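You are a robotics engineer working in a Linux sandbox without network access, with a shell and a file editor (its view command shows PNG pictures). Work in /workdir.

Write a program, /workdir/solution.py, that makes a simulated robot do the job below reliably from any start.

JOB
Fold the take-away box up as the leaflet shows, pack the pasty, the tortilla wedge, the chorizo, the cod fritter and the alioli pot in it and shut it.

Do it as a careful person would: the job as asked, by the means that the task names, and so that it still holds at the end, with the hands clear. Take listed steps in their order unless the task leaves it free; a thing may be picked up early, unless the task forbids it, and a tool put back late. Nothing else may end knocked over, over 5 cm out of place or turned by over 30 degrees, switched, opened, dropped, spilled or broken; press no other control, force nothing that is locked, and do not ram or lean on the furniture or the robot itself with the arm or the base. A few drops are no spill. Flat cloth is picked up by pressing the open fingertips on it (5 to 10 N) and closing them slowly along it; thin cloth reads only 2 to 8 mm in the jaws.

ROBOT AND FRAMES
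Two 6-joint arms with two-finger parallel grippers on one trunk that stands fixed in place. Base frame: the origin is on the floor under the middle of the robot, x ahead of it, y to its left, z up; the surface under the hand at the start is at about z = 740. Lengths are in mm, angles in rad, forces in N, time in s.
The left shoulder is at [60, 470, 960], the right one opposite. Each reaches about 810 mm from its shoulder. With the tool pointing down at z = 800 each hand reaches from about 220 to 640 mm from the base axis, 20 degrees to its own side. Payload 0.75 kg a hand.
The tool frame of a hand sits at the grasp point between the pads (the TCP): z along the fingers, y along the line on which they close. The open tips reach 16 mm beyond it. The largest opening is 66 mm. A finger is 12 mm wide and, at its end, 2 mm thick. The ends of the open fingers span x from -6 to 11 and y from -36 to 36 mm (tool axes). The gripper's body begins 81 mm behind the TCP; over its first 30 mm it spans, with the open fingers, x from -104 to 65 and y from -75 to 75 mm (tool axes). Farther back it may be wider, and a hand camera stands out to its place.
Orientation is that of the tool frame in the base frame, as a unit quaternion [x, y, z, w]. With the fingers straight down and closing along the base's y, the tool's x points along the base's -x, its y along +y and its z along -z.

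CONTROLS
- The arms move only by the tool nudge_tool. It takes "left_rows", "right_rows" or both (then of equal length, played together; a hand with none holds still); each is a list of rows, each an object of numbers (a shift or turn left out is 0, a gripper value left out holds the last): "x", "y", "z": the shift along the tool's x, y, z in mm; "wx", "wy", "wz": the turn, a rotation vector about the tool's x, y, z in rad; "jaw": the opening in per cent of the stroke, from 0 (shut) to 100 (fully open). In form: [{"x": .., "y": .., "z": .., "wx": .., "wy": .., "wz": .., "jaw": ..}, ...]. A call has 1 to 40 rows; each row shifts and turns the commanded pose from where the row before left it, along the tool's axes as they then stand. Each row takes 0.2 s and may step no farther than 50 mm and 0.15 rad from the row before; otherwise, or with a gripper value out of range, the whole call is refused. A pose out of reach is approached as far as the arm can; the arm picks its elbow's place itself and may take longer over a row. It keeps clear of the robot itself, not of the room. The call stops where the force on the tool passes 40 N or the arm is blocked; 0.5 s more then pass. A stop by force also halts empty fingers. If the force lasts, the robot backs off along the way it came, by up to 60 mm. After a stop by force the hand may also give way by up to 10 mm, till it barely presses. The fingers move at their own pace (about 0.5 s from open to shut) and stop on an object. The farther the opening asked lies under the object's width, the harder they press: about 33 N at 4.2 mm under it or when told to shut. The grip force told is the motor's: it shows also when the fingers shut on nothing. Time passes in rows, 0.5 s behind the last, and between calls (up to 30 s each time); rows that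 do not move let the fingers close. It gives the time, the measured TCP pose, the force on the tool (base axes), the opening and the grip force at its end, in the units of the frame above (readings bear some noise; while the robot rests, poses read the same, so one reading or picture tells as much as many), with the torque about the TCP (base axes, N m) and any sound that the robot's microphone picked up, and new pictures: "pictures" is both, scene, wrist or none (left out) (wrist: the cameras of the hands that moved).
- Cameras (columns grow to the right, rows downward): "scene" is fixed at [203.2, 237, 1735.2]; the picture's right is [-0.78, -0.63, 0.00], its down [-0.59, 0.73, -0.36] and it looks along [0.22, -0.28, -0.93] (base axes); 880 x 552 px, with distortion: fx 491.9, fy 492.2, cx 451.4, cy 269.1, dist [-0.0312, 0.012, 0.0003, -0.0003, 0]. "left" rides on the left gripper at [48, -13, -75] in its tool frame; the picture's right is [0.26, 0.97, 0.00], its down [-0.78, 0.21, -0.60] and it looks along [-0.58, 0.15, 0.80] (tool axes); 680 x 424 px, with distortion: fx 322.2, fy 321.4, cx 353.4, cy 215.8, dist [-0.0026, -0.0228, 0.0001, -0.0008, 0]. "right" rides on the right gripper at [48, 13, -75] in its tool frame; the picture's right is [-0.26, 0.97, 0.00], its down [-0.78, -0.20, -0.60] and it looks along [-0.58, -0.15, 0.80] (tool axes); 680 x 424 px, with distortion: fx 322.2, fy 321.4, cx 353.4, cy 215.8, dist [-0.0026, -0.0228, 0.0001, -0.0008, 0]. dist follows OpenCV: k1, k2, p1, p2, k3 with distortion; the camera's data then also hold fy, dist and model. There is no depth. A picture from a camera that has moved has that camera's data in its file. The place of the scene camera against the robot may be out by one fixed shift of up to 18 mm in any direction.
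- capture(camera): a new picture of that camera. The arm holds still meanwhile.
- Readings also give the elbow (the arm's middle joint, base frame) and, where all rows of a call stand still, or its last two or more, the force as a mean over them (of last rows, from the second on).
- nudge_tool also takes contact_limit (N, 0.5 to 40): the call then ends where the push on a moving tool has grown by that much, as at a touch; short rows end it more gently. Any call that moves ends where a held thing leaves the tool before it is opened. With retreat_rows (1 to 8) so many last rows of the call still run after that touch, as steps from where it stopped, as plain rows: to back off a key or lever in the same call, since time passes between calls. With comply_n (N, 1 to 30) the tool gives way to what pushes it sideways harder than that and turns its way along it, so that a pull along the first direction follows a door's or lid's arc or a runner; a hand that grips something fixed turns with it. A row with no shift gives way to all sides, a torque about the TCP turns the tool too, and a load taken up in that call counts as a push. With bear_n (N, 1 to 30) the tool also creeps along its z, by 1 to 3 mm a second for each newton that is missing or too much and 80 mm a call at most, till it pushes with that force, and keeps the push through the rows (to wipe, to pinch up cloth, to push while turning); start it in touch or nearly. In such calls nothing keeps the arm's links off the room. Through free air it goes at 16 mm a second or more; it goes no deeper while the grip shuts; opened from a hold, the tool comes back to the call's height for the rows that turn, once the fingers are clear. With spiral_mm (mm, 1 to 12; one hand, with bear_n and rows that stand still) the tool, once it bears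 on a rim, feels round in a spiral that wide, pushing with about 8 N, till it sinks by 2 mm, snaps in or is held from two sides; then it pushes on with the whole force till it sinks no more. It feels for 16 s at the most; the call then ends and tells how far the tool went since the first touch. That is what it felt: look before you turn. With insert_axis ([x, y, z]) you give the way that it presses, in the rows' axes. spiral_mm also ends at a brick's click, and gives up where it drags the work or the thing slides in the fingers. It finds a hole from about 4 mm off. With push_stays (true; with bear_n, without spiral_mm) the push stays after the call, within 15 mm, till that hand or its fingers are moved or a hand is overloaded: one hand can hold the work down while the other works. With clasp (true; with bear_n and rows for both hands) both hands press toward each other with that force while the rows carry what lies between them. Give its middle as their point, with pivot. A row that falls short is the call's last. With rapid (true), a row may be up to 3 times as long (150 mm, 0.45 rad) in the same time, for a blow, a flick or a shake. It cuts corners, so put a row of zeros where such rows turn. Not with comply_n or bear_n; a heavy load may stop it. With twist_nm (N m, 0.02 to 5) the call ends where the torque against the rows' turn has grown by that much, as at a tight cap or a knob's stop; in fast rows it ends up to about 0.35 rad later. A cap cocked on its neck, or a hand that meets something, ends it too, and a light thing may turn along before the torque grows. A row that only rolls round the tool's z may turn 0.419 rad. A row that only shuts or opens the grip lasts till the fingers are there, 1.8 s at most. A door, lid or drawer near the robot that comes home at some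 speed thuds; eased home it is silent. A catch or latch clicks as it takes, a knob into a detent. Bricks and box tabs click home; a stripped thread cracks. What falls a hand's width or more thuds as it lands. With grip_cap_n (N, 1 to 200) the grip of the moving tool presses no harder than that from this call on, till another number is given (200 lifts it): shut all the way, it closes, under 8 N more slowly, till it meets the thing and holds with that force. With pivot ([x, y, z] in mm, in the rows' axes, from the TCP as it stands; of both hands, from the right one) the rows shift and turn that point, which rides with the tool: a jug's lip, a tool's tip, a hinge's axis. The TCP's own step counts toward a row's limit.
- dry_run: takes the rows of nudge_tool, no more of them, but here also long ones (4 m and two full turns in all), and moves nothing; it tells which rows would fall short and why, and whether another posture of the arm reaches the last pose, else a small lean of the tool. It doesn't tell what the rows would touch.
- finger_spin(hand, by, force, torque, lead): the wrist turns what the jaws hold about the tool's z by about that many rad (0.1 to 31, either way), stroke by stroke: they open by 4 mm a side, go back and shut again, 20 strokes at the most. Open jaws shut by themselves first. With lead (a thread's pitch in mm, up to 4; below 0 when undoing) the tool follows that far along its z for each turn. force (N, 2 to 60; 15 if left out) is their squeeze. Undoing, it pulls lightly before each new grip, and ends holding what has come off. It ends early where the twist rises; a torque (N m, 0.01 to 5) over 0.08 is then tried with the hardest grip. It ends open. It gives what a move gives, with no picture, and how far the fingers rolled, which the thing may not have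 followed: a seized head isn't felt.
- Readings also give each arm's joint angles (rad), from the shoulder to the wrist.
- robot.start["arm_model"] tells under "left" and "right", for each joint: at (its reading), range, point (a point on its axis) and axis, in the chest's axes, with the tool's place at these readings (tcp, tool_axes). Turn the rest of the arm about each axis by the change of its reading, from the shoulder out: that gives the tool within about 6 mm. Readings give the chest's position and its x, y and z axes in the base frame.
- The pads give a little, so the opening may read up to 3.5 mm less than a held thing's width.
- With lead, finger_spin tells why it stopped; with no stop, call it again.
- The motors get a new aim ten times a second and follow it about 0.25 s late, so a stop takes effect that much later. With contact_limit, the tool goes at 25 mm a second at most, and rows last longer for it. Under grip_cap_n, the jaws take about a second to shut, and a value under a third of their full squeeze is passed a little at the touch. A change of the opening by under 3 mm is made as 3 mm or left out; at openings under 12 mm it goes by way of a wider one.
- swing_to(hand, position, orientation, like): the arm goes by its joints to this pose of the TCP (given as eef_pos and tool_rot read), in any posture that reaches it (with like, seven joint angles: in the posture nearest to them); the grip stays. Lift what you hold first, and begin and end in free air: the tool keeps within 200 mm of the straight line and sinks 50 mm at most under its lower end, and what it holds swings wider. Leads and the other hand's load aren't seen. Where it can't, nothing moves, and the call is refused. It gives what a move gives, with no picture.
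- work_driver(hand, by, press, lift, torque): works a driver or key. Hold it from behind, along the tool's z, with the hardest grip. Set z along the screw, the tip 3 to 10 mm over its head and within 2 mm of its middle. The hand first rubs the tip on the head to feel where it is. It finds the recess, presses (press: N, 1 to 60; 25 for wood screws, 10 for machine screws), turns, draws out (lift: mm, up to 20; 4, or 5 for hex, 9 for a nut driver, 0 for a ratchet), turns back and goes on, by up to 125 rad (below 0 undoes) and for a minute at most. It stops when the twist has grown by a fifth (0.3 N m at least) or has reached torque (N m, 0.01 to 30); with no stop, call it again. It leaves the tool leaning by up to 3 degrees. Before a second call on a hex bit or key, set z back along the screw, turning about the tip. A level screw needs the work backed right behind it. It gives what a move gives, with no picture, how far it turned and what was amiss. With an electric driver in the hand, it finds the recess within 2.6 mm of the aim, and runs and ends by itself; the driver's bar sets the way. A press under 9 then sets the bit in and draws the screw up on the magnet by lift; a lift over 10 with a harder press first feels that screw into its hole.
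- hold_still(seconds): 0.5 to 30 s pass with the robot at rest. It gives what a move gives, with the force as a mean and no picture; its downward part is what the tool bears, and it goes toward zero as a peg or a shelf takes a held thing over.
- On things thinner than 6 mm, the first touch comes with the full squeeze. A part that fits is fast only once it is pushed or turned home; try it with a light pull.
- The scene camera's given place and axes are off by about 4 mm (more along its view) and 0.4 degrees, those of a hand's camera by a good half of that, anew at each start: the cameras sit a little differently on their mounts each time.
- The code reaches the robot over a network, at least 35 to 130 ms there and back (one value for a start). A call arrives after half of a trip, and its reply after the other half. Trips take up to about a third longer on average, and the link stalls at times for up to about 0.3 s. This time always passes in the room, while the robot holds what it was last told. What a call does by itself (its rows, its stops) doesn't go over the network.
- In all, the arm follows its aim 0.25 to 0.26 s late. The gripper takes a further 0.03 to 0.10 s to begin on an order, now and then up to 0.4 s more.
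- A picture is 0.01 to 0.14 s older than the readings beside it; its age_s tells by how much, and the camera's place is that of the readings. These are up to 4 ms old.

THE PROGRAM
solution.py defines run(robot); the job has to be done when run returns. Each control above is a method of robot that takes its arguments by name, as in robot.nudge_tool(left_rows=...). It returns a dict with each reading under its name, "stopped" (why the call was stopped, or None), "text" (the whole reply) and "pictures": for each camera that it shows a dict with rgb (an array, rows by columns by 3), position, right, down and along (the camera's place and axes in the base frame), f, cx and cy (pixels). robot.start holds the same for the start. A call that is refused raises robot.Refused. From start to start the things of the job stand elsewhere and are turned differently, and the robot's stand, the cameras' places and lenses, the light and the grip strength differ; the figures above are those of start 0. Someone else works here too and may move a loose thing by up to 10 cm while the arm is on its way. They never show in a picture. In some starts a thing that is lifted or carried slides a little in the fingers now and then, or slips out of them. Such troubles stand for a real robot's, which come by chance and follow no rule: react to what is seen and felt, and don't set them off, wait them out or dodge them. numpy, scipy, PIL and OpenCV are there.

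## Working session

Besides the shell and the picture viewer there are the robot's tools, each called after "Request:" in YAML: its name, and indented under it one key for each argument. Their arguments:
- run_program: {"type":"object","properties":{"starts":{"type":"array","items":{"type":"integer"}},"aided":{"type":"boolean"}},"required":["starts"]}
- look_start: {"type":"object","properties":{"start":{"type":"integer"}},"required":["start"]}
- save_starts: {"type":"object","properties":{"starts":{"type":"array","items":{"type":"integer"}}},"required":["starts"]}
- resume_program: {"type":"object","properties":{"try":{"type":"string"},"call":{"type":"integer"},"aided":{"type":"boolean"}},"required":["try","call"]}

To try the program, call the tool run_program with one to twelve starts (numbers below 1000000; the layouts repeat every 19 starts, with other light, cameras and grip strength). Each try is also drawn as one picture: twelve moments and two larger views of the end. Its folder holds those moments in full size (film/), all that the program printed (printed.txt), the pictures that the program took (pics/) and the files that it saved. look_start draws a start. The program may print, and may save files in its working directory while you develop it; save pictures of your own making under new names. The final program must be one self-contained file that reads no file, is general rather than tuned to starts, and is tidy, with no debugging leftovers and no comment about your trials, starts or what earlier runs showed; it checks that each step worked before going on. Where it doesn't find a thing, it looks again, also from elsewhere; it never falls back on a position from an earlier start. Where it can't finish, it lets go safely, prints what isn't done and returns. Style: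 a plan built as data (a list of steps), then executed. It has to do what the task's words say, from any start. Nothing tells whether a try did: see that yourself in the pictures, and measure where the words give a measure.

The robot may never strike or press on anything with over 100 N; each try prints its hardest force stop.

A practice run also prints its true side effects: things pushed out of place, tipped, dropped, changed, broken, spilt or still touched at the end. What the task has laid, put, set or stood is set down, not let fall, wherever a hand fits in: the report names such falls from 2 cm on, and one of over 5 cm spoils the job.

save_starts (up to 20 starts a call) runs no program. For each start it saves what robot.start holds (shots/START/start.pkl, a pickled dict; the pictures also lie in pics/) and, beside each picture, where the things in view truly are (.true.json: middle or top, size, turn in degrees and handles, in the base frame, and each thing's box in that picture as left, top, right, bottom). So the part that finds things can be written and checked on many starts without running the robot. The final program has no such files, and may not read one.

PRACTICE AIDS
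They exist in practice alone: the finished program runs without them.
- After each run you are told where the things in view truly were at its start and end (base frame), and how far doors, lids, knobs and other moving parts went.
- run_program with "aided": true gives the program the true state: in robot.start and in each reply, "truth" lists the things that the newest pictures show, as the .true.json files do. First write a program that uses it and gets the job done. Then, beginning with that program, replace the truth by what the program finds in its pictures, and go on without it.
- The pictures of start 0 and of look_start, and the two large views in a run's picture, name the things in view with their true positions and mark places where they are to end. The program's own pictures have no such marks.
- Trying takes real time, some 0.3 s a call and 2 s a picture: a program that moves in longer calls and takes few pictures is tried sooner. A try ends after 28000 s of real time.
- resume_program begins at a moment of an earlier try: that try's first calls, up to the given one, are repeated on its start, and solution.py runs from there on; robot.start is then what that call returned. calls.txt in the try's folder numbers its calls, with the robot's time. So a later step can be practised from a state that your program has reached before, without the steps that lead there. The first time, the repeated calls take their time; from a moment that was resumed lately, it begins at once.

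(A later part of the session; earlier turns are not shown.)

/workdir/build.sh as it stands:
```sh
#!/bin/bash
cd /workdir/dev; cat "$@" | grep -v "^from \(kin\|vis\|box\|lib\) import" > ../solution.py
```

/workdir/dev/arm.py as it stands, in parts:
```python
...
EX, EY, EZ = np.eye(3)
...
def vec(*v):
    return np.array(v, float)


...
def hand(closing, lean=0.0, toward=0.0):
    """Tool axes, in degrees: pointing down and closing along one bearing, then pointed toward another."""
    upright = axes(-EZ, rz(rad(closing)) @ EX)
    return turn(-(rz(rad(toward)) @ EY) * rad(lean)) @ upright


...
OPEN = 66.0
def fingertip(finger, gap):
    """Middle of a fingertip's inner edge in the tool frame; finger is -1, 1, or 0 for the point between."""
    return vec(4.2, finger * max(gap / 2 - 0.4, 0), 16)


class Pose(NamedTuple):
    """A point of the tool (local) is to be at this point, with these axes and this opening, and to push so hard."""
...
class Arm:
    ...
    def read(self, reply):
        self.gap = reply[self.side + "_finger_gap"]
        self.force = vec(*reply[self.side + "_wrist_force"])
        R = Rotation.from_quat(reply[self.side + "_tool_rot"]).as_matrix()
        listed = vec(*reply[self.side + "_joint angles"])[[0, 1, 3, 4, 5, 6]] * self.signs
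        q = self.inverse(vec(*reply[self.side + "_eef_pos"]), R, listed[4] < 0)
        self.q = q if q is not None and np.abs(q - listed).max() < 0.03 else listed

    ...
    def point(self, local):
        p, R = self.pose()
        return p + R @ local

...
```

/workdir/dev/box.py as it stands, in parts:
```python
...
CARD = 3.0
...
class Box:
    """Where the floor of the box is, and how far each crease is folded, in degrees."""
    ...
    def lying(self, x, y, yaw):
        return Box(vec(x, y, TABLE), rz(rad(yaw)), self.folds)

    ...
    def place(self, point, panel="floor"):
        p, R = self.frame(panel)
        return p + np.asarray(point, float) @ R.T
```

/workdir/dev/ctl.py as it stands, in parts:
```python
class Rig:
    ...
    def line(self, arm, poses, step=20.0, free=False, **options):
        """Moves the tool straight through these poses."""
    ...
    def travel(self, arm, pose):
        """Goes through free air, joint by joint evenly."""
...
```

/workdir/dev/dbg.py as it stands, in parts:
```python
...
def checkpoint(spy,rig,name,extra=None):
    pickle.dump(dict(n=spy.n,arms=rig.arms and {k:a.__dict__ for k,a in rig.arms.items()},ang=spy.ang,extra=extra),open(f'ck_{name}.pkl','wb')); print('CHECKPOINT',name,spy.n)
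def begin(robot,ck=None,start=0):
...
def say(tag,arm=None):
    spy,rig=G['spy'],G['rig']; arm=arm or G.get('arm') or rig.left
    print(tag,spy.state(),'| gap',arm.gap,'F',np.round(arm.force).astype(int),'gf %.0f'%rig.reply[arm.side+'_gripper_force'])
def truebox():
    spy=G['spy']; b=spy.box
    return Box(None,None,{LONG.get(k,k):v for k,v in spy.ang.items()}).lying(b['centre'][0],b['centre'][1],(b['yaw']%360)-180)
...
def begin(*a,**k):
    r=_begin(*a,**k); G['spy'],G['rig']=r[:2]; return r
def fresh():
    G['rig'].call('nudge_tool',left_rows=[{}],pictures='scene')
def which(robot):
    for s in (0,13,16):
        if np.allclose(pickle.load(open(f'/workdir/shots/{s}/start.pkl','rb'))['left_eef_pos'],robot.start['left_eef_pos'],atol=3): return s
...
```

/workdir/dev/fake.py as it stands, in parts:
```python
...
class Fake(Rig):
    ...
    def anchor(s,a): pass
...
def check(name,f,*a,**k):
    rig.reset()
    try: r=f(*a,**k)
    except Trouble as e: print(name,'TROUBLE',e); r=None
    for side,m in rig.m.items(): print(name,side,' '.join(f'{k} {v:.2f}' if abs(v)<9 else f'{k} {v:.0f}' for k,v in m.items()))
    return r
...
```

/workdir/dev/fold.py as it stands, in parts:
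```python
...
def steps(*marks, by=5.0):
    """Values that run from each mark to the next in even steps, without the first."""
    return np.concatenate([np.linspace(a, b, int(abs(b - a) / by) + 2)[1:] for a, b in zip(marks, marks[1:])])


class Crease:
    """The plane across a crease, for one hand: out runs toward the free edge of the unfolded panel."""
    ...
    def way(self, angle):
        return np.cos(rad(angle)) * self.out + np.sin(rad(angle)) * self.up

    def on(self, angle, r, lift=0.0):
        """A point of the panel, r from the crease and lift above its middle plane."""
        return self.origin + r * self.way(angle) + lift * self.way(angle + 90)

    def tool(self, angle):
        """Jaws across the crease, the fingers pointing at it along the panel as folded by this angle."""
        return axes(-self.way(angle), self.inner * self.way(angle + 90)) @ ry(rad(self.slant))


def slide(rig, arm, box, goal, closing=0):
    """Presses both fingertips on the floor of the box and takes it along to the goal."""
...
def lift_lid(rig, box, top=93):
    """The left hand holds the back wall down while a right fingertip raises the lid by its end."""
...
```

```bash
cd /workdir/dev; cat fold.py dbg.py e6.py fake.py f1.py lg.py
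```

```text
def pad(finger, gap, depth):
    """The point on a finger's pad that lies this far up from its tip."""
    return fingertip(finger, gap) + vec(0, finger * 0.096 * depth, -depth)


def steps(*marks, by=5.0):
    """Values that run from each mark to the next in even steps, without the first."""
    return np.concatenate([np.linspace(a, b, int(abs(b - a) / by) + 2)[1:] for a, b in zip(marks, marks[1:])])


class Crease:
    """The plane across a crease, for one hand: out runs toward the free edge of the unfolded panel."""

    def __init__(self, box, panel, inner, shift=(0, 0, 0), slant=0):
        parent, point, out, _ = PANELS[panel]
        self.origin = box.place(point + shift, parent)
        R = box.frame(parent)[1]
        self.out, self.up, self.inner, self.slant = R @ out, R[:, 2], inner, slant

    def way(self, angle):
        return np.cos(rad(angle)) * self.out + np.sin(rad(angle)) * self.up

    def on(self, angle, r, lift=0.0):
        """A point of the panel, r from the crease and lift above its middle plane."""
        return self.origin + r * self.way(angle) + lift * self.way(angle + 90)

    def tool(self, angle):
        """Jaws across the crease, the fingers pointing at it along the panel as folded by this angle."""
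        return axes(-self.way(angle), self.inner * self.way(angle + 90)) @ ry(rad(self.slant))


def slide(rig, arm, box, goal, closing=0):
    """Presses both fingertips on the floor of the box and takes it along to the goal."""

    def pose(b, z, press=0):
        return Pose(b.place(z * EZ), hand(b.yaw + closing), gap=OPEN, push=-press * EZ)

    rig.travel(arm, pose(box, 75))
    rig.line(arm, [pose(box, 10)], step=15)
    rig.line(arm, [pose(box, CARD), pose(box, CARD, 12)], step=3)
    rig.line(arm, [pose(goal, CARD, 12)], step=10)
    rig.line(arm, [pose(goal, CARD), pose(goal, 10), pose(goal, 75)], step=15)


def lift_lid(rig, box, top=93):
    """The left hand holds the back wall down while a right fingertip raises the lid by its end."""
    left, right = rig.left, rig.right

    def pin(z, press=0):
        return Pose(box.place((0, -130, z)), box.R @ hand(180, 33, -90), vec(-0.6, 0, 16), OPEN, -press * EZ)

    rig.travel(left, pin(70))
    rig.line(left, [pin(12)], step=15)
    rig.line(left, [pin(CARD), pin(CARD, 20)], step=3)
    crease, length = Crease(box, "lid", 1), 233

    def tip(angle, r, lift=-CARD / 2, push=0, down=0):
        lean = max(angle - 8, 0)
        return Pose(crease.on(angle, r, lift), box.R @ hand(0, lean, 90), vec(8.9, 0, 16), 0,
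                    -push * crease.way(angle) - down * EZ)

    rig.travel(right, tip(0, length + 10, 80))
    rig.line(right, [tip(0, length + 10, 8)], step=15)
    rig.line(right, [tip(0, length + 7), tip(0, length + 7, down=12)], step=3); say('table', right)
    rig.line(right, [tip(0, length - 2, down=8), tip(0, length - 2, push=PUSH + 3, down=8), tip(0, length - 2, push=PUSH, down=3)], step=3); say('at end', right)
    rig.line(right, [tip(a, length - 2, push=PUSH) for a in np.r_[steps(0, 4, by=1), steps(4, 20, by=2.5)]]); say('20', right)
    rig.line(right, [tip(a, length - 2, push=PUSH) for a in steps(20, top, by=4)]); say('top', right)
    rig.line(right, [tip(a, length - 2, push=PUSH) for a in steps(top, 46, by=5)] + [tip(46, length + 40)], step=25)
    rig.line(left, [pin(CARD), pin(10), pin(90)], step=15); say('lid', right)


class Hold:
    """The right hand's hold on the faces of the flap, by which it steadies and tips the box."""

    def __init__(self, rig, box):
        self.rig, self.arm = rig, rig.right
        self.rig.travel(self.arm, self.pose(box, 75, OPEN))
        self.rig.line(self.arm, [self.pose(box, 12, OPEN)], step=15)
        self.rig.line(self.arm, [self.pose(box, 12, 0)] * 3, grip_cap_n=200)

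    def pose(self, box, r=12, gap=None):
        crease, angle = Crease(box, "flap", 1), box.folds.get("flap", 0)
        return Pose(crease.on(angle, r), crease.tool(angle), gap=gap)

    def move(self, boxes):
        self.rig.line(self.arm, [self.pose(box) for box in boxes], step=15)

    def release(self, box):
        self.rig.line(self.arm, [self.pose(box, gap=40)] * 2 + [self.pose(box, 80, 40)])


def clamp(rig, arm, crease, width, angle, skew=50, depth=22):
    """Closes the jaws on the faces of a panel that they meet askew, so that it folds up into line with them."""
    inner, line = crease.inner, angle + skew
    R = crease.tool(line)
    corner = crease.on(angle, width, -CARD / 2)
    touch = depth * np.tan(rad(skew)) + CARD / np.cos(rad(skew))

    def around(back, gap, spare):
        return Pose(corner + back * crease.way(line) + (touch + spare) * crease.way(line + 90), R,
                    fingertip(inner, gap) - depth * EZ, gap)

    gap = min(touch + 24, OPEN)
    near = around(12, gap, 5)
    rig.travel(arm, near._replace(point=near.point + 60 * crease.way(max(line, 90))))
    rig.line(arm, [near, around(0, gap, 5)], step=10, grip_cap_n=200); say('around')
    poses = [around(0, g, 5) for g in steps(gap, touch + 5, by=4)]
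    for g in steps(touch, CARD, by=3.5):
        span = g - 0.8 + 0.096 * depth
        left = np.degrees(np.arctan2(span, depth) - np.arcsin(CARD / np.hypot(depth, span)))
        poses.append(Pose(crease.on(line - left, width, -CARD / 2), R, pad(-inner, g, depth), g - 1.5))
    rig.line(arm, poses + [poses[-1]._replace(gap=0)] * 2, step=30); say('clamped')
    return line


def held(crease, angle, r, press=0, gap=None):
    return Pose(crease.on(angle, r), crease.tool(angle), gap=gap, push=-press * EZ)


def let_go(rig, arm, crease, r, angle, clear=45):
    rig.line(arm, [held(crease, angle, r, gap=24)] * 2 + [held(crease, angle, r + clear, gap=24)], step=15)


def floated(box, pitch, lid=None):
    """The box with its floor pitched up off the table about the lid's crease, and the lid at this slope."""
    box = box.tipped(vec(0, -149.5, 0), EX, pitch)
    return box if lid is None else box.folded({"lid": lid + pitch})


def fold_side(rig, hold, box, panel, inner, x, slant):
    """The right hand lowers the lid, which floats the floor; the left hand takes the side and creases it."""
    arm, rest = rig.left, box.folds["lid"]
    box = box.lying(x, 340, 0)
    hold.move([box] + [box.folded({"lid": a, "flap": max(30 - a, 0)}) for a in steps(rest, rest - 27)]); say('floated', rig.right)
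    pitch = G['pitch'](); box = G['where'](box, pitch)

    def crease(pitch):
        return Crease(floated(box, pitch), panel, inner, (0, 45, 0), slant)

    line = clamp(rig, arm, crease(pitch), 48, 0)
    rig.line(arm, [held(crease(pitch * (1 - t)), line - 5 + (95 - line) * t, 26, 3 * t) for t in steps(0, 1, by=0.1)], step=30); say('down')
    rig.line(arm, [held(crease(0), a, 26, 3) for a in steps(90, 140)], step=30); say('over')
    hold.move([box.folded({"lid": a}) for a in steps(rest - 20, rest + 2)])
    rig.line(arm, [held(crease(0), a, 26) for a in steps(140, 82)], step=30)
    let_go(rig, arm, crease(0), 26, 82); say('free')

PUSH=7

import pickle, os
np.set_printoptions(precision=1,suppress=True,linewidth=200)
SHORT={'right side':'sideN','left side':'sideF','right front ear':'earNf','left front ear':'earFf','right back ear':'earNb','left back ear':'earFb','front wall':'front','wall top':'top','inner wall':'inner','back wall':'back','lid':'lid','right lid wing':'wingN','left lid wing':'wingF','lid flap':'flap'}
class Spy:
    """Logs each call; keeps the latest truth."""
    def __init__(s,robot,start=None):
        s.r=robot; s.start=start or robot.start; s.Refused=robot.Refused; s.log=[]; s.ang={}; s.n=0; s.box=None; s.things={}; s.see(robot.start)
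    def see(s,r):
        s.fresh={}
        for t in r.get('truth',[]):
            s.things[t['name']]=t
            if t['name']=='take-away box': s.box=t
            if 'now' in t and t['name'][14:] in SHORT: s.ang[SHORT[t['name'][14:]]]=s.fresh[SHORT[t['name'][14:]]]=t['now']
        if 'sound' in r or 'heard' in r.get('text',''): print('   SOUND',[l for l in r['text'].split('\n') if 'sound' in l or 'heard' in l])
    def __getattr__(s,name):
        def f(**k):
            r=getattr(s.r,name)(**k); s.n+=1; s.see(r); s.log.append((name,k,{a:b for a,b in r.items() if a!='pictures'})); return r
        return f
    def frame(s): return np.r_[s.box['centre'][:2],TABLE],rz(rad(s.box['yaw']-180))
    def state(s): return (f"#{s.n} box {[int(x) for x in s.box['centre']]} y{s.box['yaw']:.0f} t{s.box['tilt']:.0f} " if s.box else f'#{s.n} ')+' '.join(f"{k}={v:.0f}{'' if k in s.fresh else '?'}" for k,v in s.ang.items() if abs(v)>1.9)
def checkpoint(spy,rig,name,extra=None):
    pickle.dump(dict(n=spy.n,arms=rig.arms and {k:a.__dict__ for k,a in rig.arms.items()},ang=spy.ang,extra=extra),open(f'ck_{name}.pkl','wb')); print('CHECKPOINT',name,spy.n)
def begin(robot,ck=None,start=0):
    spy=Spy(robot)
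    if 'arm_model' not in robot.start: spy.start=dict(robot.start,arm_model=pickle.load(open('/workdir/shots/0/start.pkl','rb'))['arm_model'])
    rig=Rig(spy); extra=None
    if ck:
        d=pickle.load(open('/workdir/runs/'+ck,'rb')); spy.n=d['n']; spy.ang={**d['ang'],**spy.ang}; extra=d['extra']
        for k,a in d['arms'].items(): rig.arms[k].__dict__.update(a)
    elif start is not None:
        for k,e in pickle.load(open('/workdir/dev/errs.pkl','rb'))[start].items(): rig.arms[k].errors=e
    return spy,rig,extra
G={}
LONG={'sideN':'near side','sideF':'far side','earNf':'near front ear','earFf':'far front ear','earNb':'near back ear','earFb':'far back ear','top':'rim','inner':'liner','wingN':'near wing','wingF':'far wing'}
def say(tag,arm=None):
    spy,rig=G['spy'],G['rig']; arm=arm or G.get('arm') or rig.left
    print(tag,spy.state(),'| gap',arm.gap,'F',np.round(arm.force).astype(int),'gf %.0f'%rig.reply[arm.side+'_gripper_force'])
def truebox():
    spy=G['spy']; b=spy.box
    return Box(None,None,{LONG.get(k,k):v for k,v in spy.ang.items()}).lying(b['centre'][0],b['centre'][1],(b['yaw']%360)-180)
_begin=begin
def begin(*a,**k):
    r=_begin(*a,**k); G['spy'],G['rig']=r[:2]; return r
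def fresh():
    G['rig'].call('nudge_tool',left_rows=[{}],pictures='scene')
def which(robot):
    for s in (0,13,16):
        if np.allclose(pickle.load(open(f'/workdir/shots/{s}/start.pkl','rb'))['left_eef_pos'],robot.start['left_eef_pos'],atol=3): return s
def _pitch():
    fresh(); z=G['spy'].box['centre'][2]; return np.degrees(np.arcsin((z-741.5)/149.5))
def _where(box,pitch):
    b=truebox(); d=149.5*(1-np.cos(rad(pitch))); return Box(b.place((0,d,0)),b.R,box.folds)
G['pitch'],G['where']=_pitch,_where
def look(name='scene'): G['rig'].picture(name)
def run(robot):
    spy,rig,_=begin(robot,start=which(robot)); L,R=rig.left,rig.right
    try:
        rig.anchor(L); rig.anchor(R)
        b=truebox(); slide(rig,L,b,b.lying(380,375,0)); fresh(); say('slid')
        lift_lid(rig,truebox()); fresh(); say('lid')
        checkpoint(spy,rig,'lid')
        b=truebox(); h=Hold(rig,b); say('held',R)
        checkpoint(spy,rig,'held',b)if 0 else None
        fold_side(rig,h,b,'near side',1,445,0); fresh(); say('near')
        fold_side(rig,h,b,'far side',-1,335,10); fresh(); say('far')
        checkpoint(spy,rig,'sides',b.folds)
    except Trouble as e: print(e)
    finally: pickle.dump(spy.log,open('log.pkl','wb'))
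"""Offline reach and clearance check: python3 fake.py  (after build)"""
import pickle,sys,numpy as np
ns={}; exec(open('/workdir/solution.py').read(),ns); globals().update(ns)
start=pickle.load(open('/workdir/shots/0/start.pkl','rb'))
BODY=np.array([(x,y,z) for x,y in ((-25,75),(-25,-75),(25,75),(25,-75),(-104,25),(-104,-25),(65,30),(65,-30)) for z in (-81,-111)],float)
class Fake(Rig):
    def __init__(s):
        s.robot=type('R',(),dict(start=start)); Rig.__init__(s,s.robot); s.reset()
    def reset(s): s.m={}
    def anchor(s,a): pass
    def play(s,arm,path,free=False,**o):
        m=s.m.setdefault(arm.side,dict(jump=0,table=1e9,stand=1e9,reach=0,q4=9,lim=9,xmax=0))
        for q,_,g,_ in path:
            p,R=arm.forward(q); B=p+BODY@R.T
            m['jump']=max(m['jump'],np.abs(q-arm.aim).max()); m['table']=min(m['table'],B[:,2].min()-740); m['stand']=min(m['stand'],np.maximum(B[:,0]-170,B[:,2]-833).min())
            m['reach']=max(m['reach'],np.linalg.norm(p-R[:,2]*WRIST_TO_TCP-arm.shoulder)); m['q4']=min(m['q4'],q[4]); m['lim']=min(m['lim'],np.minimum(q-JOINT_RANGE[:,0],JOINT_RANGE[:,1]-q).min())
            m['xmax']=max(m['xmax'],(B[:,0]-.36*(B[:,2]-740)).max())
            arm.aim=arm.q=q
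            if g is not None: arm.gap=g
        arm.push=path[-1][3]
        return True
def check(name,f,*a,**k):
    rig.reset()
    try: r=f(*a,**k)
    except Trouble as e: print(name,'TROUBLE',e); r=None
    for side,m in rig.m.items(): print(name,side,' '.join(f'{k} {v:.2f}' if abs(v)<9 else f'{k} {v:.0f}' for k,v in m.items()))
    return r
ns['say']=lambda *a,**k:None; ns['print']=lambda *a,**k:None
rig=Fake(); L,Rr=rig.left,rig.right
from fake import *
b=Box(None,None).lying(400,335,0)
check('lid',lift_lid,rig,b); b=b.folded({'lid':44})
G=ns['G']={'pitch':lambda:15,'where':lambda b,p:b}
h=check(f'hold',Hold,rig,b)
check('near',fold_side,rig,h,b,'near side',1,430,0)
for s in (10,-10): check(f'far{s}',fold_side,rig,h,b,'far side',-1,335,s)
exec(open('/workdir/dev/arm.py').read())
import pickle,sys
np.set_printoptions(precision=1,suppress=True,linewidth=200)
run=sys.argv[1]; side=sys.argv[4] if len(sys.argv)>4 else 'left'; s=int(run.split('start')[1])
L=pickle.load(open(f'/workdir/runs/{run}/log.pkl','rb')); st=pickle.load(open(f'/workdir/shots/{s%19}/start.pkl','rb'))
a=Arm(side,st); E=pickle.load(open('/workdir/dev/errs.pkl','rb'))
if s in E: a.errors=E[s][side]
for i in range(int(sys.argv[2]),int(sys.argv[3])+1):
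    n,k,r=L[i-1]
    if side+'_eef_pos' not in r: continue
    a.read(r); g=a.gap; b=[t for t in r.get('truth',[]) if t['name']=='take-away box']
    print(i,a.point(fingertip(1,g)),a.point(fingertip(-1,g)),'F',a.force,'g',g,r[side+'_gripper_force'], len(k.get(side+'_rows',[])),b and b[0]['centre'][:2],'STOP' if r['stopped'] else '')
```

View /workdir/start0/pics/000_scene.png

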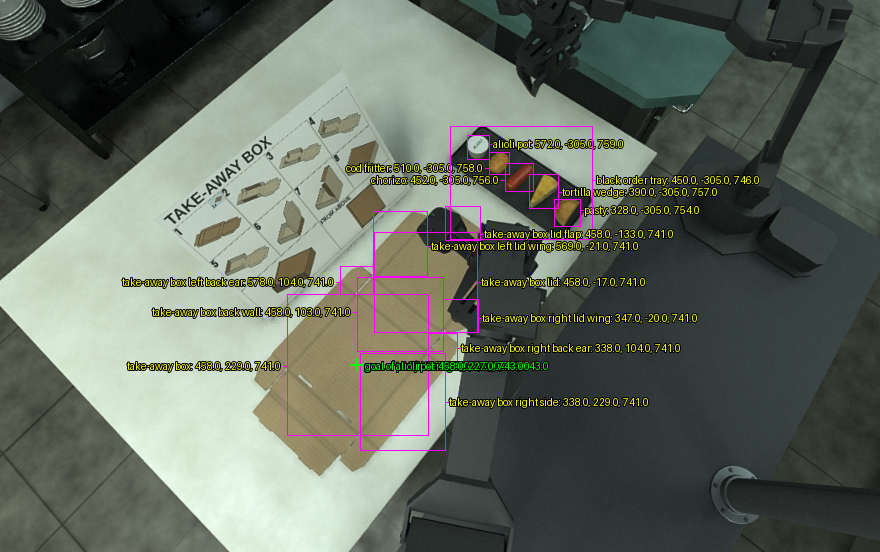

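```bash
cd /workdir; ls runs | tail -5; ls runs/033_start0 runs/033_start0/film; ls view; cat runs/033_start0/printed.txt | head -30; cat shots/0/pics/000_scene.true.json | head -c 3000
```

```text
029_start0
030_start0
031_start0
032_start0
033_start0
runs/033_start0:
calls.txt
ck_lid.pkl
film
film.png
log.pkl
pics
printed.txt
solution.py

runs/033_start0/film:
00_0s.png
01_9s.png
02_16s.png
03_19s.png
04_28s.png
05_38s.png
06_38s.png
07_43s.png
08_50s.png
09_56s.png
10_56s.png
11_56s.png
a.png
b.png
s1.png
s16.png
slid #8 box [408, 333, 741] y-176 t0  | gap 66.1 F [-1  0 -6] gf 0
table #15 box [408, 332, 741] y-176 t0  | gap 0.0 F [ 4  3 19] gf 25
at end #16 box [407, 333, 741] y-175 t0  | gap 0.0 F [ -5 -10  -2] gf 26
20 #17 box [407, 333, 741] y-175 t0  | gap 0.0 F [10 11 -3] gf 26
top #18 box [407, 333, 741] y-175 t0  | gap 0.0 F [ -9 -12   2] gf 26
lid #20 box [408, 333, 742] y-175 t0  | gap 0.0 F [ 9  8 -2] gf 26
lid #21 box [408, 333, 742] y-175 t0  | gap 66.1 F [ 0  0 -6] gf 0
CHECKPOINT lid 21
the right hand can't reach [444. -83. 742.]
{"time_s": 0.0, "things": [{"name": "take-away box", "centre": [458.0, 229.0, 741.0], "size": [193.0, 203.0, 3.0], "yaw": 180.0, "tilt": 0, "foot_top_z": [740.0, 743.0], "box": [287, 294, 428, 435]}, {"name": "pasty", "centre": [328.0, -305.0, 754.0], "size": [72.0, 39.0, 20.0], "yaw": -86.0, "tilt": 0, "foot_top_z": [744.0, 764.0], "box": [554, 199, 580, 226]}, {"name": "take-away box inside", "top": [458.0, 227.0, 743.0], "size": [166.0, 166.0], "yaw": 180.0}, {"name": "tortilla wedge", "centre": [390.0, -305.0, 757.0], "size": [79.0, 40.0, 26.0], "yaw": -90.0, "tilt": 0, "foot_top_z": [744.0, 770.0], "box": [529, 174, 558, 208]}, {"name": "chorizo", "centre": [452.0, -305.0, 756.0], "size": [80.0, 27.0, 24.0], "yaw": -96.0,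 "tilt": 0, "foot_top_z": [744.0, 768.0], "box": [505, 163, 533, 191]}, {"name": "cod fritter", "centre": [510.0, -305.0, 758.0], "size": [56.0, 41.0, 28.0], "yaw": -82.0, "tilt": 0, "foot_top_z": [744.0, 772.0], "box": [489, 152, 509, 174]}, {"name": "alioli pot", "centre": [572.0, -305.0, 759.0], "size": [49.0, 49.0, 31.0], "yaw": -90.0, "tilt": 0, "foot_top_z": [744.0, 775.0], "box": [467, 135, 489, 159]}, {"name": "black order tray", "centre": [450.0, -305.0, 746.0], "size": [130.0, 320.0, 12.0], "yaw": -90.0, "tilt": 0, "foot_top_z": [740.0, 752.0], "box": [450, 126, 592, 239]}, {"name": "take-away box right back ear", "centre": [338.0, 104.0, 741.0], "handles": [[342.0, 84.0, 741.0]], "moves": "turns", "axis": [-1.0, 0.0, 0.0], "pivot": [337.0, 131.0, 741.0], "now": 0.0, "shut_open": [90.0, 0.0], "box": [428, 333, 457, 367]}, {"name": "take-away box right lid wing", "centre": [347.0, -20.0, 741.0], "handles": [[334.0, -31.0, 741.0]], "moves": "turns", "axis": [0.0, 1.0, 0.0], "pivot": [366.0, -17.0, 741.0], "now": 0.0, "shut_open": [90.0, 0.0], "box": [443, 299, 478, 332]}, {"name": "take-away box lid flap", "centre": [458.0, -133.0, 741.0], "handles": [[458.0, -145.0, 741.0]], "moves": "turns", "axis": [-1.0, 0.0, 0.0], "pivot": [458.0, -113.0, 741.0], "now": 0.0, "shut_open": [90.0, 0.0], "box": [445, 206, 480, 240]}, {"name": "take-away box back wall", "centre": [458.0, 103.0, 741.0], "moves": "turns", "axis": [-1.0, 0.0, 0.0], "pivot": [458.0, 128.0, 741.0], "now": -0.0, "shut_open": [90.0, 0.0], "box": [357, 277, 443, 351]}, {"name": "take-away box lid", "centre": [458.0, -17.0, 741.0], "moves": "turns", "axis": [-1.0, 0.0, 0.0], "pivot": [458.0, 80.0, 741.0], "now": 0.0, "shut_open": [90.0, 0.0], "box": [374, 232, 477, 332]}, {"name": "take-away box right side",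 "centre": [338.0, 229.0, 741.0], "moves": "turns", "axis": [0.0, 1.0, 0.0], "pivot": [362.0, 229.0, 741.0], "now": 0.0, "shut_open": [90.0, 0.0], "box": [360, 353, 445, 450]}, {"name": "take-away box left lid wing", "centre": [569.0, -21.0, 741.0], "handles": [[582.0, -31.0, 741.0]], "moves": "turns", "axis": [0.0, -1.0, 0.0], "pivot": [550.0, -17.0, 741.0], "now": 0.0, "shut_open": [90.0, 0.0], "box": [373, 211, 427, 276]}, {"name": "take-away box left b
```

```bash
cd /workdir/dev; python3 - <<'E'
s=open('fold.py').read()
a=s.index('def lift_lid'); b=s.index('class Hold')
s=s[:a]+'''def lift_lid(rig, box, top=45, x=-30):
    """The left hand holds the back wall down while one right finger bears on the end of the flap and raises it."""
    left, right = rig.left, rig.right

    def pin(z, press=0):
        return Pose(box.place((x, -130, z)), box.R @ hand(180, 33, -90), vec(-0.6, 0, 16), OPEN, -press * EZ)

    rig.travel(left, pin(70))
    rig.line(left, [pin(12)], step=15)
    rig.line(left, [pin(CARD), pin(CARD, 22)], step=3)
    crease, length = Crease(box, "lid", 1, (x, 0, 0)), 233

    def tip(angle, lift=-1.0, down=0, gap=None):
        return Pose(crease.on(angle, length, lift), crease.tool(77), fingertip(-1, 40), gap, -down * EZ)

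    rig.travel(right, tip(0, 80, gap=OPEN))
    rig.line(right, [tip(0, 8)], step=15)
    rig.line(right, [tip(0), tip(0, down=14)], step=3); say('table', right)
    rig.line(right, [tip(0, down=14, gap=0)] * 8, grip_cap_n=CAP); say('at end', right)
    rig.line(right, [tip(0)] + [tip(a) for a in np.r_[steps(0, 4, by=1), steps(4, 15, by=2.5)]]); say('15', right)
    rig.line(right, [tip(a) for a in steps(15, top, by=3)]); say('top', right)
    rig.line(right, [tip(a) for a in steps(top, 19, by=4)] + [tip(19, gap=OPEN)] * 2, step=25); say('back', right)
    rig.line(left, [pin(CARD), pin(10), pin(90)], step=15); say('lid', right)


'''+s[b:]
s=s.replace('PUSH=7','CAP=7')
open('fold.py','w').write(s)
E
cat > e6.py <<'E'
def run(robot):
    spy,rig,_=begin(robot,start=which(robot)); L,R=rig.left,rig.right
    try:
        rig.anchor(L); rig.anchor(R)
        b=truebox(); slide(rig,L,b,b.lying(380,375,0)); fresh(); say('slid')
        lift_lid(rig,truebox()); fresh(); say('lid')
        checkpoint(spy,rig,'lid')
    except Trouble as e: print(e)
    finally: pickle.dump(spy.log,open('log.pkl','wb'))
E
../build.sh arm.py ctl.py box.py fold.py; cat > f1.py <<'E'
from fake import *
b=Box(None,None).lying(408,335,4)
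check('lid',lift_lid,rig,b)
E
python3 f1.py; ../build.sh arm.py ctl.py box.py fold.py dbg.py e6.py
```

```text
lid left jump 0.07 table 28 stand 132 reach 559 q4 0.53 lim 0.49 xmax 431
lid right jump 0.16 table 83 stand 168 reach 597 q4 0.89 lim 0.28 xmax 489
```

Request:
run_program:
  starts: [0]
  aided: true

```text
start 0: the program ran to its end; ended at 58 s after 21 calls; force stops 0; side effects: none; picture: runs/034_start0/film.png
truly, at the start (base frame, mm): take-away box middle [458.0, 229.0, 741.0], turned 180.0 degrees; pasty middle [328.0, -305.0, 754.0], turned -86.0 degrees; take-away box inside top [458.0, 227.0, 743.0], turned 180.0 degrees; tortilla wedge middle [390.0, -305.0, 757.0], turned -90.0 degrees; chorizo middle [452.0, -305.0, 756.0], turned -96.0 degrees; cod fritter middle [510.0, -305.0, 758.0], turned -82.0 degrees; alioli pot middle [572.0, -305.0, 759.0], turned -90.0 degrees; black order tray middle [450.0, -305.0, 746.0], turned -90.0 degrees; take-away box right back ear middle [338.0, 104.0, 741.0], turned to 0.0 degrees (shut 90.0, open 0.0); take-away box right lid wing middle [347.0, -20.0, 741.0], turned to 0.0 degrees (shut 90.0, open 0.0); take-away box lid flap middle [458.0, -133.0, 741.0], turned to 0.0 degrees (shut 90.0, open 0.0); take-away box back wall middle [458.0, 103.0, 741.0], turned to -0.0 degrees (shut 90.0, open 0.0); take-away box lid middle [458.0, -17.0, 741.0], turned to 0.0 degrees (shut 90.0, open 0.0); take-away box right side middle [338.0, 229.0, 741.0], turned to 0.0 degrees (shut 90.0, open 0.0); take-away box left lid wing middle [569.0, -21.0, 741.0], turned to 0.0 degrees (shut 90.0, open 0.0); take-away box left back ear middle [578.0, 104.0, 741.0], turned to 0.0 degrees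 (shut 90.0, open 0.0)
truly, at the end (base frame, mm): take-away box middle [410.0, 328.0, 742.0], turned -176.0 degrees; pasty middle [328.0, -305.0, 754.0], turned -86.0 degrees; tortilla wedge middle [390.0, -305.0, 757.0], turned -90.0 degrees; chorizo middle [452.0, -305.0, 756.0], turned -96.0 degrees; cod fritter middle [510.0, -305.0, 758.0], turned -82.0 degrees; alioli pot middle [572.0, -305.0, 759.0], turned -90.0 degrees; take-away box lid flap middle [434.0, -34.0, 741.0], turned to -0.0 degrees (shut 90.0, open 0.0); take-away box back wall middle [419.0, 202.0, 742.0], turned to -0.0 degrees (shut 90.0, open 0.0); take-away box right back ear middle [298.0, 195.0, 742.0], turned to 0.0 degrees (shut 90.0, open 0.0); take-away box lid middle [427.0, 82.0, 741.0], turned to 0.0 degrees (shut 90.0, open 0.0); take-away box right lid wing middle [316.0, 71.0, 742.0], turned to 0.0 degrees (shut 90.0, open 0.0); take-away box left back ear middle [539.0, 211.0, 742.0], turned to 0.0 degrees (shut 90.0, open 0.0); take-away box right side middle [290.0, 320.0, 742.0], turned to 0.0 degrees (shut 90.0, open 0.0); take-away box left lid wing middle [537.0, 86.0, 742.0], turned to 0.0 degrees (shut 90.0, open 0.0); take-away box left side middle [531.0, 336.0, 742.0], turned to 0.0 degrees (shut 90.0, open 0.0); take-away box front wall middle [402.0, 453.0, 742.0], turned to 0.0 degrees (shut 90.0, open 0.0)
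truly, parts that move: take-away box right back ear turns from 90 (shut) to 0 (open) degrees: 0 at the start, 0 to 0 on the way, 0 at the end; take-away box right lid wing turns from 90 (shut) to 0 (open) degrees: 0 at the start, 0 to 0 on the way, 0 at the end; take-away box lid flap turns from 90 (shut) to 0 (open) degrees: 0 at the start, 0 to 0 on the way, -0 at the end; take-away box back wall turns from 90 (shut) to 0 (open) degrees: -0 at the start, -0 to -0 on the way, -0 at the end; take-away box lid turns from 90 (shut) to 0 (open) degrees: 0 at the start, 0 to 0.1 on the way, 0 at the end; take-away box right side turns from 90 (shut) to 0 (open) degrees: 0 at the start, 0 to 0 on the way, 0 at the end; take-away box left lid wing turns from 90 (shut) to 0 (open) degrees: 0 at the start, 0 to 0 on the way, 0 at the end; take-away box left back ear turns from 90 (shut) to 0 (open) degrees: 0 at the start, 0 to 0 on the way, 0 at the end
slid #8 box [410, 328, 742] y-176 t0  | gap 66.1 F [ 0  0 -6] gf 0
table #15 box [410, 328, 741] y-176 t0  | gap 65.8 F [ 0  1 29] gf 0
at end #16 box [410, 328, 741] y-176 t0  | gap 39.5 F [-11 -15  32] gf 4
15 #17 box [410, 328, 741] y-176 t0  | gap 0.6 F [ 1  2 -5] gf 0
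top #18 box [410, 328, 741] y-176 t0  | gap 0.6 F [-11 -14  -2] gf 0
back #19 box [410, 328, 741] y-176 t0  | gap 66.1 F [-1 -1  3] gf 0
lid #20 box [410, 328, 742] y-176 t0  | gap 66.1 F [-1  0  4] gf 0
lid #21 box [410, 328, 742] y-176 t0  | gap 66.1 F [ 1 -1 -5] gf 0
CHECKPOINT lid 21
```

```bash
cd /workdir/dev; cat > e7.py <<'E'
def run(robot):
    spy,rig,_=begin(robot,start=which(robot)); left,right=L,R=rig.left,rig.right
    try:
        rig.anchor(L); rig.anchor(R)
        b=truebox(); slide(rig,L,b,b.lying(380,375,0)); fresh(); say('slid'); box=truebox(); x=-30
        def pin(z, press=0):
            return Pose(box.place((x, -130, z)), box.R @ hand(180, 33, -90), vec(-0.6, 0, 16), OPEN, -press * EZ)
        rig.travel(left, pin(70))
        rig.line(left, [pin(12)], step=15)
        rig.line(left, [pin(CARD), pin(CARD, 22)], step=3)
        crease, length = Crease(box, "lid", 1, (x, 0, 0)), 233
        def tip(angle, lift=-1.0, down=0, gap=None):
            return Pose(crease.on(angle, length, lift), crease.tool(77), fingertip(-1, 40), gap, -down * EZ)
        def st(tag):
            p=box.R.T@(R.point(fingertip(-1,R.gap))-box.p)
            print(tag,'%.1f %.1f'%(p[1]+382.5,p[2]),'g',R.gap,'gf',rig.reply['right_gripper_force'],'F',np.round(R.force).astype(int),'lid',spy.fresh.get('lid'),spy.fresh.get('flap'))
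        rig.travel(right, tip(0, 80, gap=OPEN))
        for cap,down in ((7,6),(14,6)):
            rig.line(right, [tip(0, 8,gap=OPEN)], step=15)
            rig.line(right, [tip(0), tip(0, down=down)], step=3); st('table')
            rig.line(right, [tip(0, down=down, gap=0)] * 8, grip_cap_n=cap, pictures='wrist'); st('end')
            for p in [tip(0,down=down/2),tip(0)]+[tip(a) for a in (.5,1,1.5,2.2,3,5,8)]:
                rig.line(right,[p],pictures='wrist'); st('  ')
                if R.gap<10: break
            rig.line(right,[tip(3),tip(3,gap=OPEN),tip(3,gap=OPEN)])
    except Trouble as e: print(e)
    finally: pickle.dump(spy.log,open('log.pkl','wb'))
E
../build.sh arm.py ctl.py box.py fold.py dbg.py e7.py
```

```text
(no output)
```

Request:
run_program:
  starts: [0]
  aided: true

```text
start 0: the program ran to its end; ended at 65 s after 29 calls; force stops 0; side effects: tapas box back is still touched; picture: runs/035_start0/film.png
truly, at the start (base frame, mm): take-away box middle [458.0, 229.0, 741.0], turned 180.0 degrees; pasty middle [328.0, -305.0, 754.0], turned -86.0 degrees; take-away box inside top [458.0, 227.0, 743.0], turned 180.0 degrees; tortilla wedge middle [390.0, -305.0, 757.0], turned -90.0 degrees; chorizo middle [452.0, -305.0, 756.0], turned -96.0 degrees; cod fritter middle [510.0, -305.0, 758.0], turned -82.0 degrees; alioli pot middle [572.0, -305.0, 759.0], turned -90.0 degrees; black order tray middle [450.0, -305.0, 746.0], turned -90.0 degrees; take-away box right back ear middle [338.0, 104.0, 741.0], turned to 0.0 degrees (shut 90.0, open 0.0); take-away box right lid wing middle [347.0, -20.0, 741.0], turned to 0.0 degrees (shut 90.0, open 0.0); take-away box lid flap middle [458.0, -133.0, 741.0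], turned to 0.0 degrees (shut 90.0, open 0.0); take-away box back wall middle [458.0, 103.0, 741.0], turned to -0.0 degrees (shut 90.0, open 0.0); take-away box lid middle [458.0, -17.0, 741.0], turned to 0.0 degrees (shut 90.0, open 0.0); take-away box right side middle [338.0, 229.0, 741.0], turned to 0.0 degrees (shut 90.0, open 0.0); take-away box left lid wing middle [569.0, -21.0, 741.0], turned to 0.0 degrees (shut 90.0, open 0.0); take-away box left back ear middle [578.0, 104.0, 741.0], turned to 0.0 degrees (shut 90.0, open 0.0)
truly, at the end (base frame, mm): take-away box middle [408.0, 332.0, 741.0], turned -175.0 degrees; pasty middle [328.0, -305.0, 754.0], turned -86.0 degrees; tortilla wedge middle [390.0, -305.0, 757.0], turned -90.0 degrees; chorizo middle [452.0, -305.0, 756.0], turned -96.0 degrees; cod fritter middle [510.0, -305.0, 758.0], turned -82.0 degrees; alioli pot middle [572.0, -305.0, 759.0], turned -90.0 degrees; take-away box back wall middle [418.0, 206.0, 741.0], turned to -0.0 degrees (shut 90.0, open 0.0); take-away box lid flap middle [437.0, -29.0, 742.0], turned to 0.1 degrees (shut 90.0, open 0.0); take-away box right back ear middle [298.0, 197.0, 742.0], turned to 0.0 degrees (shut 90.0, open 0.0); take-away box lid middle [428.0, 86.0, 742.0], turned to 0.2 degrees (shut 90.0, open 0.0); take-away box right lid wing middle [318.0, 74.0, 742.0], turned to 0.1 degrees (shut 90.0, open 0.0); take-away box left back ear middle [538.0, 216.0, 742.0], turned to 0.0 degrees (shut 90.0, open 0.0); take-away box right side middle [288.0, 322.0, 742.0], turned to 0.0 degrees (shut 90.0, open 0.0); take-away box left lid wing middle [539.0, 92.0, 742.0], turned to 0.1 degrees (shut 90.0, open 0.0); take-away box left side middle [529.0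, 341.0, 742.0], turned to 0.0 degrees (shut 90.0, open 0.0); take-away box front wall middle [398.0, 457.0, 742.0], turned to 0.0 degrees (shut 90.0, open 0.0)
truly, parts that move: take-away box right back ear turns from 90 (shut) to 0 (open) degrees: 0 at the start, 0 to 0 on the way, 0 at the end; take-away box right lid wing turns from 90 (shut) to 0 (open) degrees: 0 at the start, 0 to 0.1 on the way, 0.1 at the end; take-away box lid flap turns from 90 (shut) to 0 (open) degrees: 0 at the start, 0 to 1.2 on the way, 0.1 at the end; take-away box back wall turns from 90 (shut) to 0 (open) degrees: -0 at the start, -0 to -0 on the way, -0 at the end; take-away box lid turns from 90 (shut) to 0 (open) degrees: 0 at the start, 0 to 1.4 on the way, 0.2 at the end; take-away box right side turns from 90 (shut) to 0 (open) degrees: 0 at the start, 0 to 0 on the way, 0 at the end; take-away box left lid wing turns from 90 (shut) to 0 (open) degrees: 0 at the start, 0 to 0.1 on the way, 0.1 at the end; take-away box left back ear turns from 90 (shut) to 0 (open) degrees: 0 at the start, 0 to 0 on the way, 0 at the end
slid #8 box [410, 329, 742] y-177 t0  | gap 66.1 F [ 0  0 -6] gf 0
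table -11.9 2.3 g 65.8 gf 0.2 F [-6 -6 19] lid 0.1 0.0
end 1.5 2.4 g 10.9 gf 7.2 F [ -9 -14  18] lid 0.0 -0.0
   1.5 2.5 g 10.6 gf 7.6 F [ -4 -11  -1] lid 0.0 0.1
   2.4 4.8 g 10.4 gf 6.2 F [ -6 -14  -2] lid 0.7 0.1
   2.4 5.0 g 10.4 gf 5.9 F [ -4 -10  -3] lid 0.7 0.1
   2.5 5.4 g 10.1 gf 5.7 F [ 0 -5 -4] lid 0.8 0.1
   2.2 6.7 g 10.1 gf 4.5 F [-2 -7 -5] lid 1.0 0.6
   2.4 8.1 g 9.8 gf 4.4 F [-1 -6 -6] lid 1.4 0.6
table -11.8 2.1 g 66.1 gf 0.1 F [-1  0 19] lid 0.1 1.2
end 2.8 2.4 g 10.4 gf 12.0 F [ -7 -14  16] lid 0.0 -0.0
   2.7 2.5 g 10.4 gf 10.8 F [ -5 -10   0] lid 0.0 -0.0
   3.1 4.7 g 0.0 gf 10.3 F [ 1 -7 -3] lid 0.0 0.1
```

```bash
cd /workdir/dev; python3 - <<'E'
s=open('e7.py').read()
a=s.index('        def tip('); b=s.index('    except Trouble')
s=s[:a]+'''        def tip(angle, lift=-1.0, down=0, push=0, back=0):
            return Pose(crease.on(angle, length+back, lift), crease.tool(77), fingertip(-1, OPEN), OPEN, -down * EZ-push*crease.way(angle))
        def st(tag):
            p=box.R.T@(R.point(fingertip(-1,R.gap))-box.p)
            print(tag,'%.1f %.1f'%(np.hypot(p[1]+149.5,p[2]-1.5)-233,p[2]),'g',R.gap,'F',np.round(R.force).astype(int),'lid',spy.fresh.get('lid'),spy.fresh.get('flap'))
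        rig.travel(right, tip(0, 80,back=10))
        for push,top in ((8,12),(12,12),(18,12),(14,45)):
            rig.line(right, [tip(0, 8,back=10)], step=15)
            rig.line(right, [tip(0,back=8), tip(0, down=6,back=8)], step=3)
            rig.line(right, [tip(0, down=6),tip(0, down=6,push=push)], step=3); st('end')
            rig.line(right,[tip(0,push=push)]+[tip(a,push=push) for a in steps(0,4,by=1)]); st('  ')
            rig.line(right,[tip(a,push=push) for a in steps(4,top,by=2)]); st('  ')
            rig.line(right,[tip(a,push=push) for a in steps(top,top*.4,by=4)]+[tip(top*.4),tip(top*.4,back=12)])
        fresh(); say('end')
'''+s[b:]
open('e7.py','w').write(s)
E
../build.sh arm.py ctl.py box.py fold.py dbg.py e7.py
```

```text
(no output)
```

Request:
run_program:
  starts: [0]
  aided: true

```text
start 0: the program ran to its end; ended at 78 s after 38 calls; force stops 0; side effects: tapas box back is still touched; picture: runs/036_start0/film.png
truly, at the start (base frame, mm): take-away box middle [458.0, 229.0, 741.0], turned 180.0 degrees; pasty middle [328.0, -305.0, 754.0], turned -86.0 degrees; take-away box inside top [458.0, 227.0, 743.0], turned 180.0 degrees; tortilla wedge middle [390.0, -305.0, 757.0], turned -90.0 degrees; chorizo middle [452.0, -305.0, 756.0], turned -96.0 degrees; cod fritter middle [510.0, -305.0, 758.0], turned -82.0 degrees; alioli pot middle [572.0, -305.0, 759.0], turned -90.0 degrees; black order tray middle [450.0, -305.0, 746.0], turned -90.0 degrees; take-away box right back ear middle [338.0, 104.0, 741.0], turned to 0.0 degrees (shut 90.0, open 0.0); take-away box right lid wing middle [347.0, -20.0, 741.0], turned to 0.0 degrees (shut 90.0, open 0.0); take-away box lid flap middle [458.0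, -133.0, 741.0], turned to 0.0 degrees (shut 90.0, open 0.0); take-away box back wall middle [458.0, 103.0, 741.0], turned to -0.0 degrees (shut 90.0, open 0.0); take-away box lid middle [458.0, -17.0, 741.0], turned to 0.0 degrees (shut 90.0, open 0.0); take-away box right side middle [338.0, 229.0, 741.0], turned to 0.0 degrees (shut 90.0, open 0.0); take-away box left lid wing middle [569.0, -21.0, 741.0], turned to 0.0 degrees (shut 90.0, open 0.0); take-away box left back ear middle [578.0, 104.0, 741.0], turned to 0.0 degrees (shut 90.0, open 0.0)
truly, at the end (base frame, mm): take-away box middle [409.0, 331.0, 741.0], turned -177.0 degrees; pasty middle [328.0, -305.0, 754.0], turned -86.0 degrees; tortilla wedge middle [390.0, -305.0, 757.0], turned -90.0 degrees; chorizo middle [452.0, -305.0, 756.0], turned -96.0 degrees; cod fritter middle [510.0, -305.0, 758.0], turned -82.0 degrees; alioli pot middle [572.0, -305.0, 759.0], turned -90.0 degrees; take-away box back wall middle [416.0, 205.0, 741.0], turned to -0.0 degrees (shut 90.0, open 0.0); take-away box right back ear middle [296.0, 199.0, 742.0], turned to 0.0 degrees (shut 90.0, open 0.0); take-away box lid flap middle [429.0, -31.0, 742.0], turned to 1.1 degrees (shut 90.0, open 0.0); take-away box lid middle [423.0, 85.0, 742.0], turned to 0.2 degrees (shut 90.0, open 0.0); take-away box left back ear middle [536.0, 212.0, 742.0], turned to 0.0 degrees (shut 90.0, open 0.0); take-away box right lid wing middle [312.0, 75.0, 742.0], turned to 0.0 degrees (shut 90.0, open 0.0); take-away box right side middle [289.0, 324.0, 742.0], turned to 0.0 degrees (shut 90.0, open 0.0); take-away box left lid wing middle [534.0, 87.0, 742.0], turned to 0.0 degrees (shut 90.0, open 0.0); take-away box left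 side middle [530.0, 337.0, 742.0], turned to 0.0 degrees (shut 90.0, open 0.0); take-away box front wall middle [403.0, 456.0, 742.0], turned to 0.0 degrees (shut 90.0, open 0.0)
truly, parts that move: take-away box right back ear turns from 90 (shut) to 0 (open) degrees: 0 at the start, 0 to 0 on the way, 0 at the end; take-away box right lid wing turns from 90 (shut) to 0 (open) degrees: 0 at the start, 0 to 0 on the way, 0 at the end; take-away box lid flap turns from 90 (shut) to 0 (open) degrees: 0 at the start, 0 to 1.9 on the way, 1.1 at the end; take-away box back wall turns from 90 (shut) to 0 (open) degrees: -0 at the start, -0.1 to -0 on the way, -0 at the end; take-away box lid turns from 90 (shut) to 0 (open) degrees: 0 at the start, 0 to 11.3 on the way, 0.2 at the end; take-away box right side turns from 90 (shut) to 0 (open) degrees: 0 at the start, 0 to 0 on the way, 0 at the end; take-away box left lid wing turns from 90 (shut) to 0 (open) degrees: 0 at the start, 0 to 0 on the way, 0 at the end; take-away box left back ear turns from 90 (shut) to 0 (open) degrees: 0 at the start, 0 to 0 on the way, 0 at the end
slid #8 box [409, 329, 742] y-177 t0  | gap 66.1 F [ 0  0 -6] gf 0
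end -1.7 4.0 g 66.1 F [ 6  2 -2] lid 0.1 0.0
   -13.6 22.1 g 66.1 F [ 1  1 -6] lid 0.2 0.0
   -10.5 51.6 g 66.1 F [ 1  1 -6] lid 0.2 0.0
end -20.1 7.5 g 66.1 F [ 0  0 -2] lid 0.1 0.0
   -20.5 24.6 g 66.1 F [ 3  5 -6] lid 0.1 0.0
   -15.4 53.1 g 66.1 F [ 2  2 -6] lid 0.1 0.0
end -2.2 3.5 g 66.1 F [  0 -12  -3] lid 0.1 0.0
   -2.5 17.6 g 66.1 F [ 4 -7 -6] lid 3.7 0.0
   -1.9 49.7 g 66.1 F [  1 -10  -4] lid 11.3 1.9
end -2.9 4.5 g 66.1 F [  0 -10  -2] lid 0.1 1.3
   -2.5 18.3 g 66.1 F [ 3 -4 -6] lid 3.5 1.3
   -16.1 153.2 g 66.1 F [-10 -14  -2] lid 0.2 1.1
end #38 box [409, 331, 741] y-177 t0  | gap 66.1 F [-3  2 26] gf 0
```

```bash
cd /workdir/dev; python3 - <<'E'
s=open('e7.py').read()
a=s.index('        for push,top'); b=s.index('    except Trouble')
s=s[:a]+'''        for push,top in ((10,12),(14,12),(18,12),(22,12),(16,27)):
            rig.line(right, [tip(0, 8,back=10)], step=15)
            rig.line(right, [tip(0,back=8), tip(0, down=16,back=8)], step=3)
            rig.line(right, [tip(0, down=16,back=-2),tip(0, down=16,push=push,back=-2)]+[tip(0,down=d,push=push,back=-2) for d in (13,10,7,4,2,0)]+[tip(a,push=push,back=-2) for a in np.r_[steps(0,3,by=1),steps(3,top,by=2.5)]], step=3 if 0 else 12); st(f'{push}')
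            rig.line(right,[tip(a,push=push,back=-2) for a in steps(top,top*.3,by=4)]+[tip(top*.3),tip(top*.3,back=12)])
        rig.line(left, [pin(CARD), pin(10), pin(90)], step=15)
        fresh(); say('end')
'''+s[b:]
s=s.replace("b.lying(380,375,0)","b.lying(380,max(b.p[1],335)+(40 if b.p[1]<300 else 0),0)")
open('e7.py','w').write(s)
E
../build.sh arm.py ctl.py box.py fold.py dbg.py e7.py
```

```text
(no output)
```

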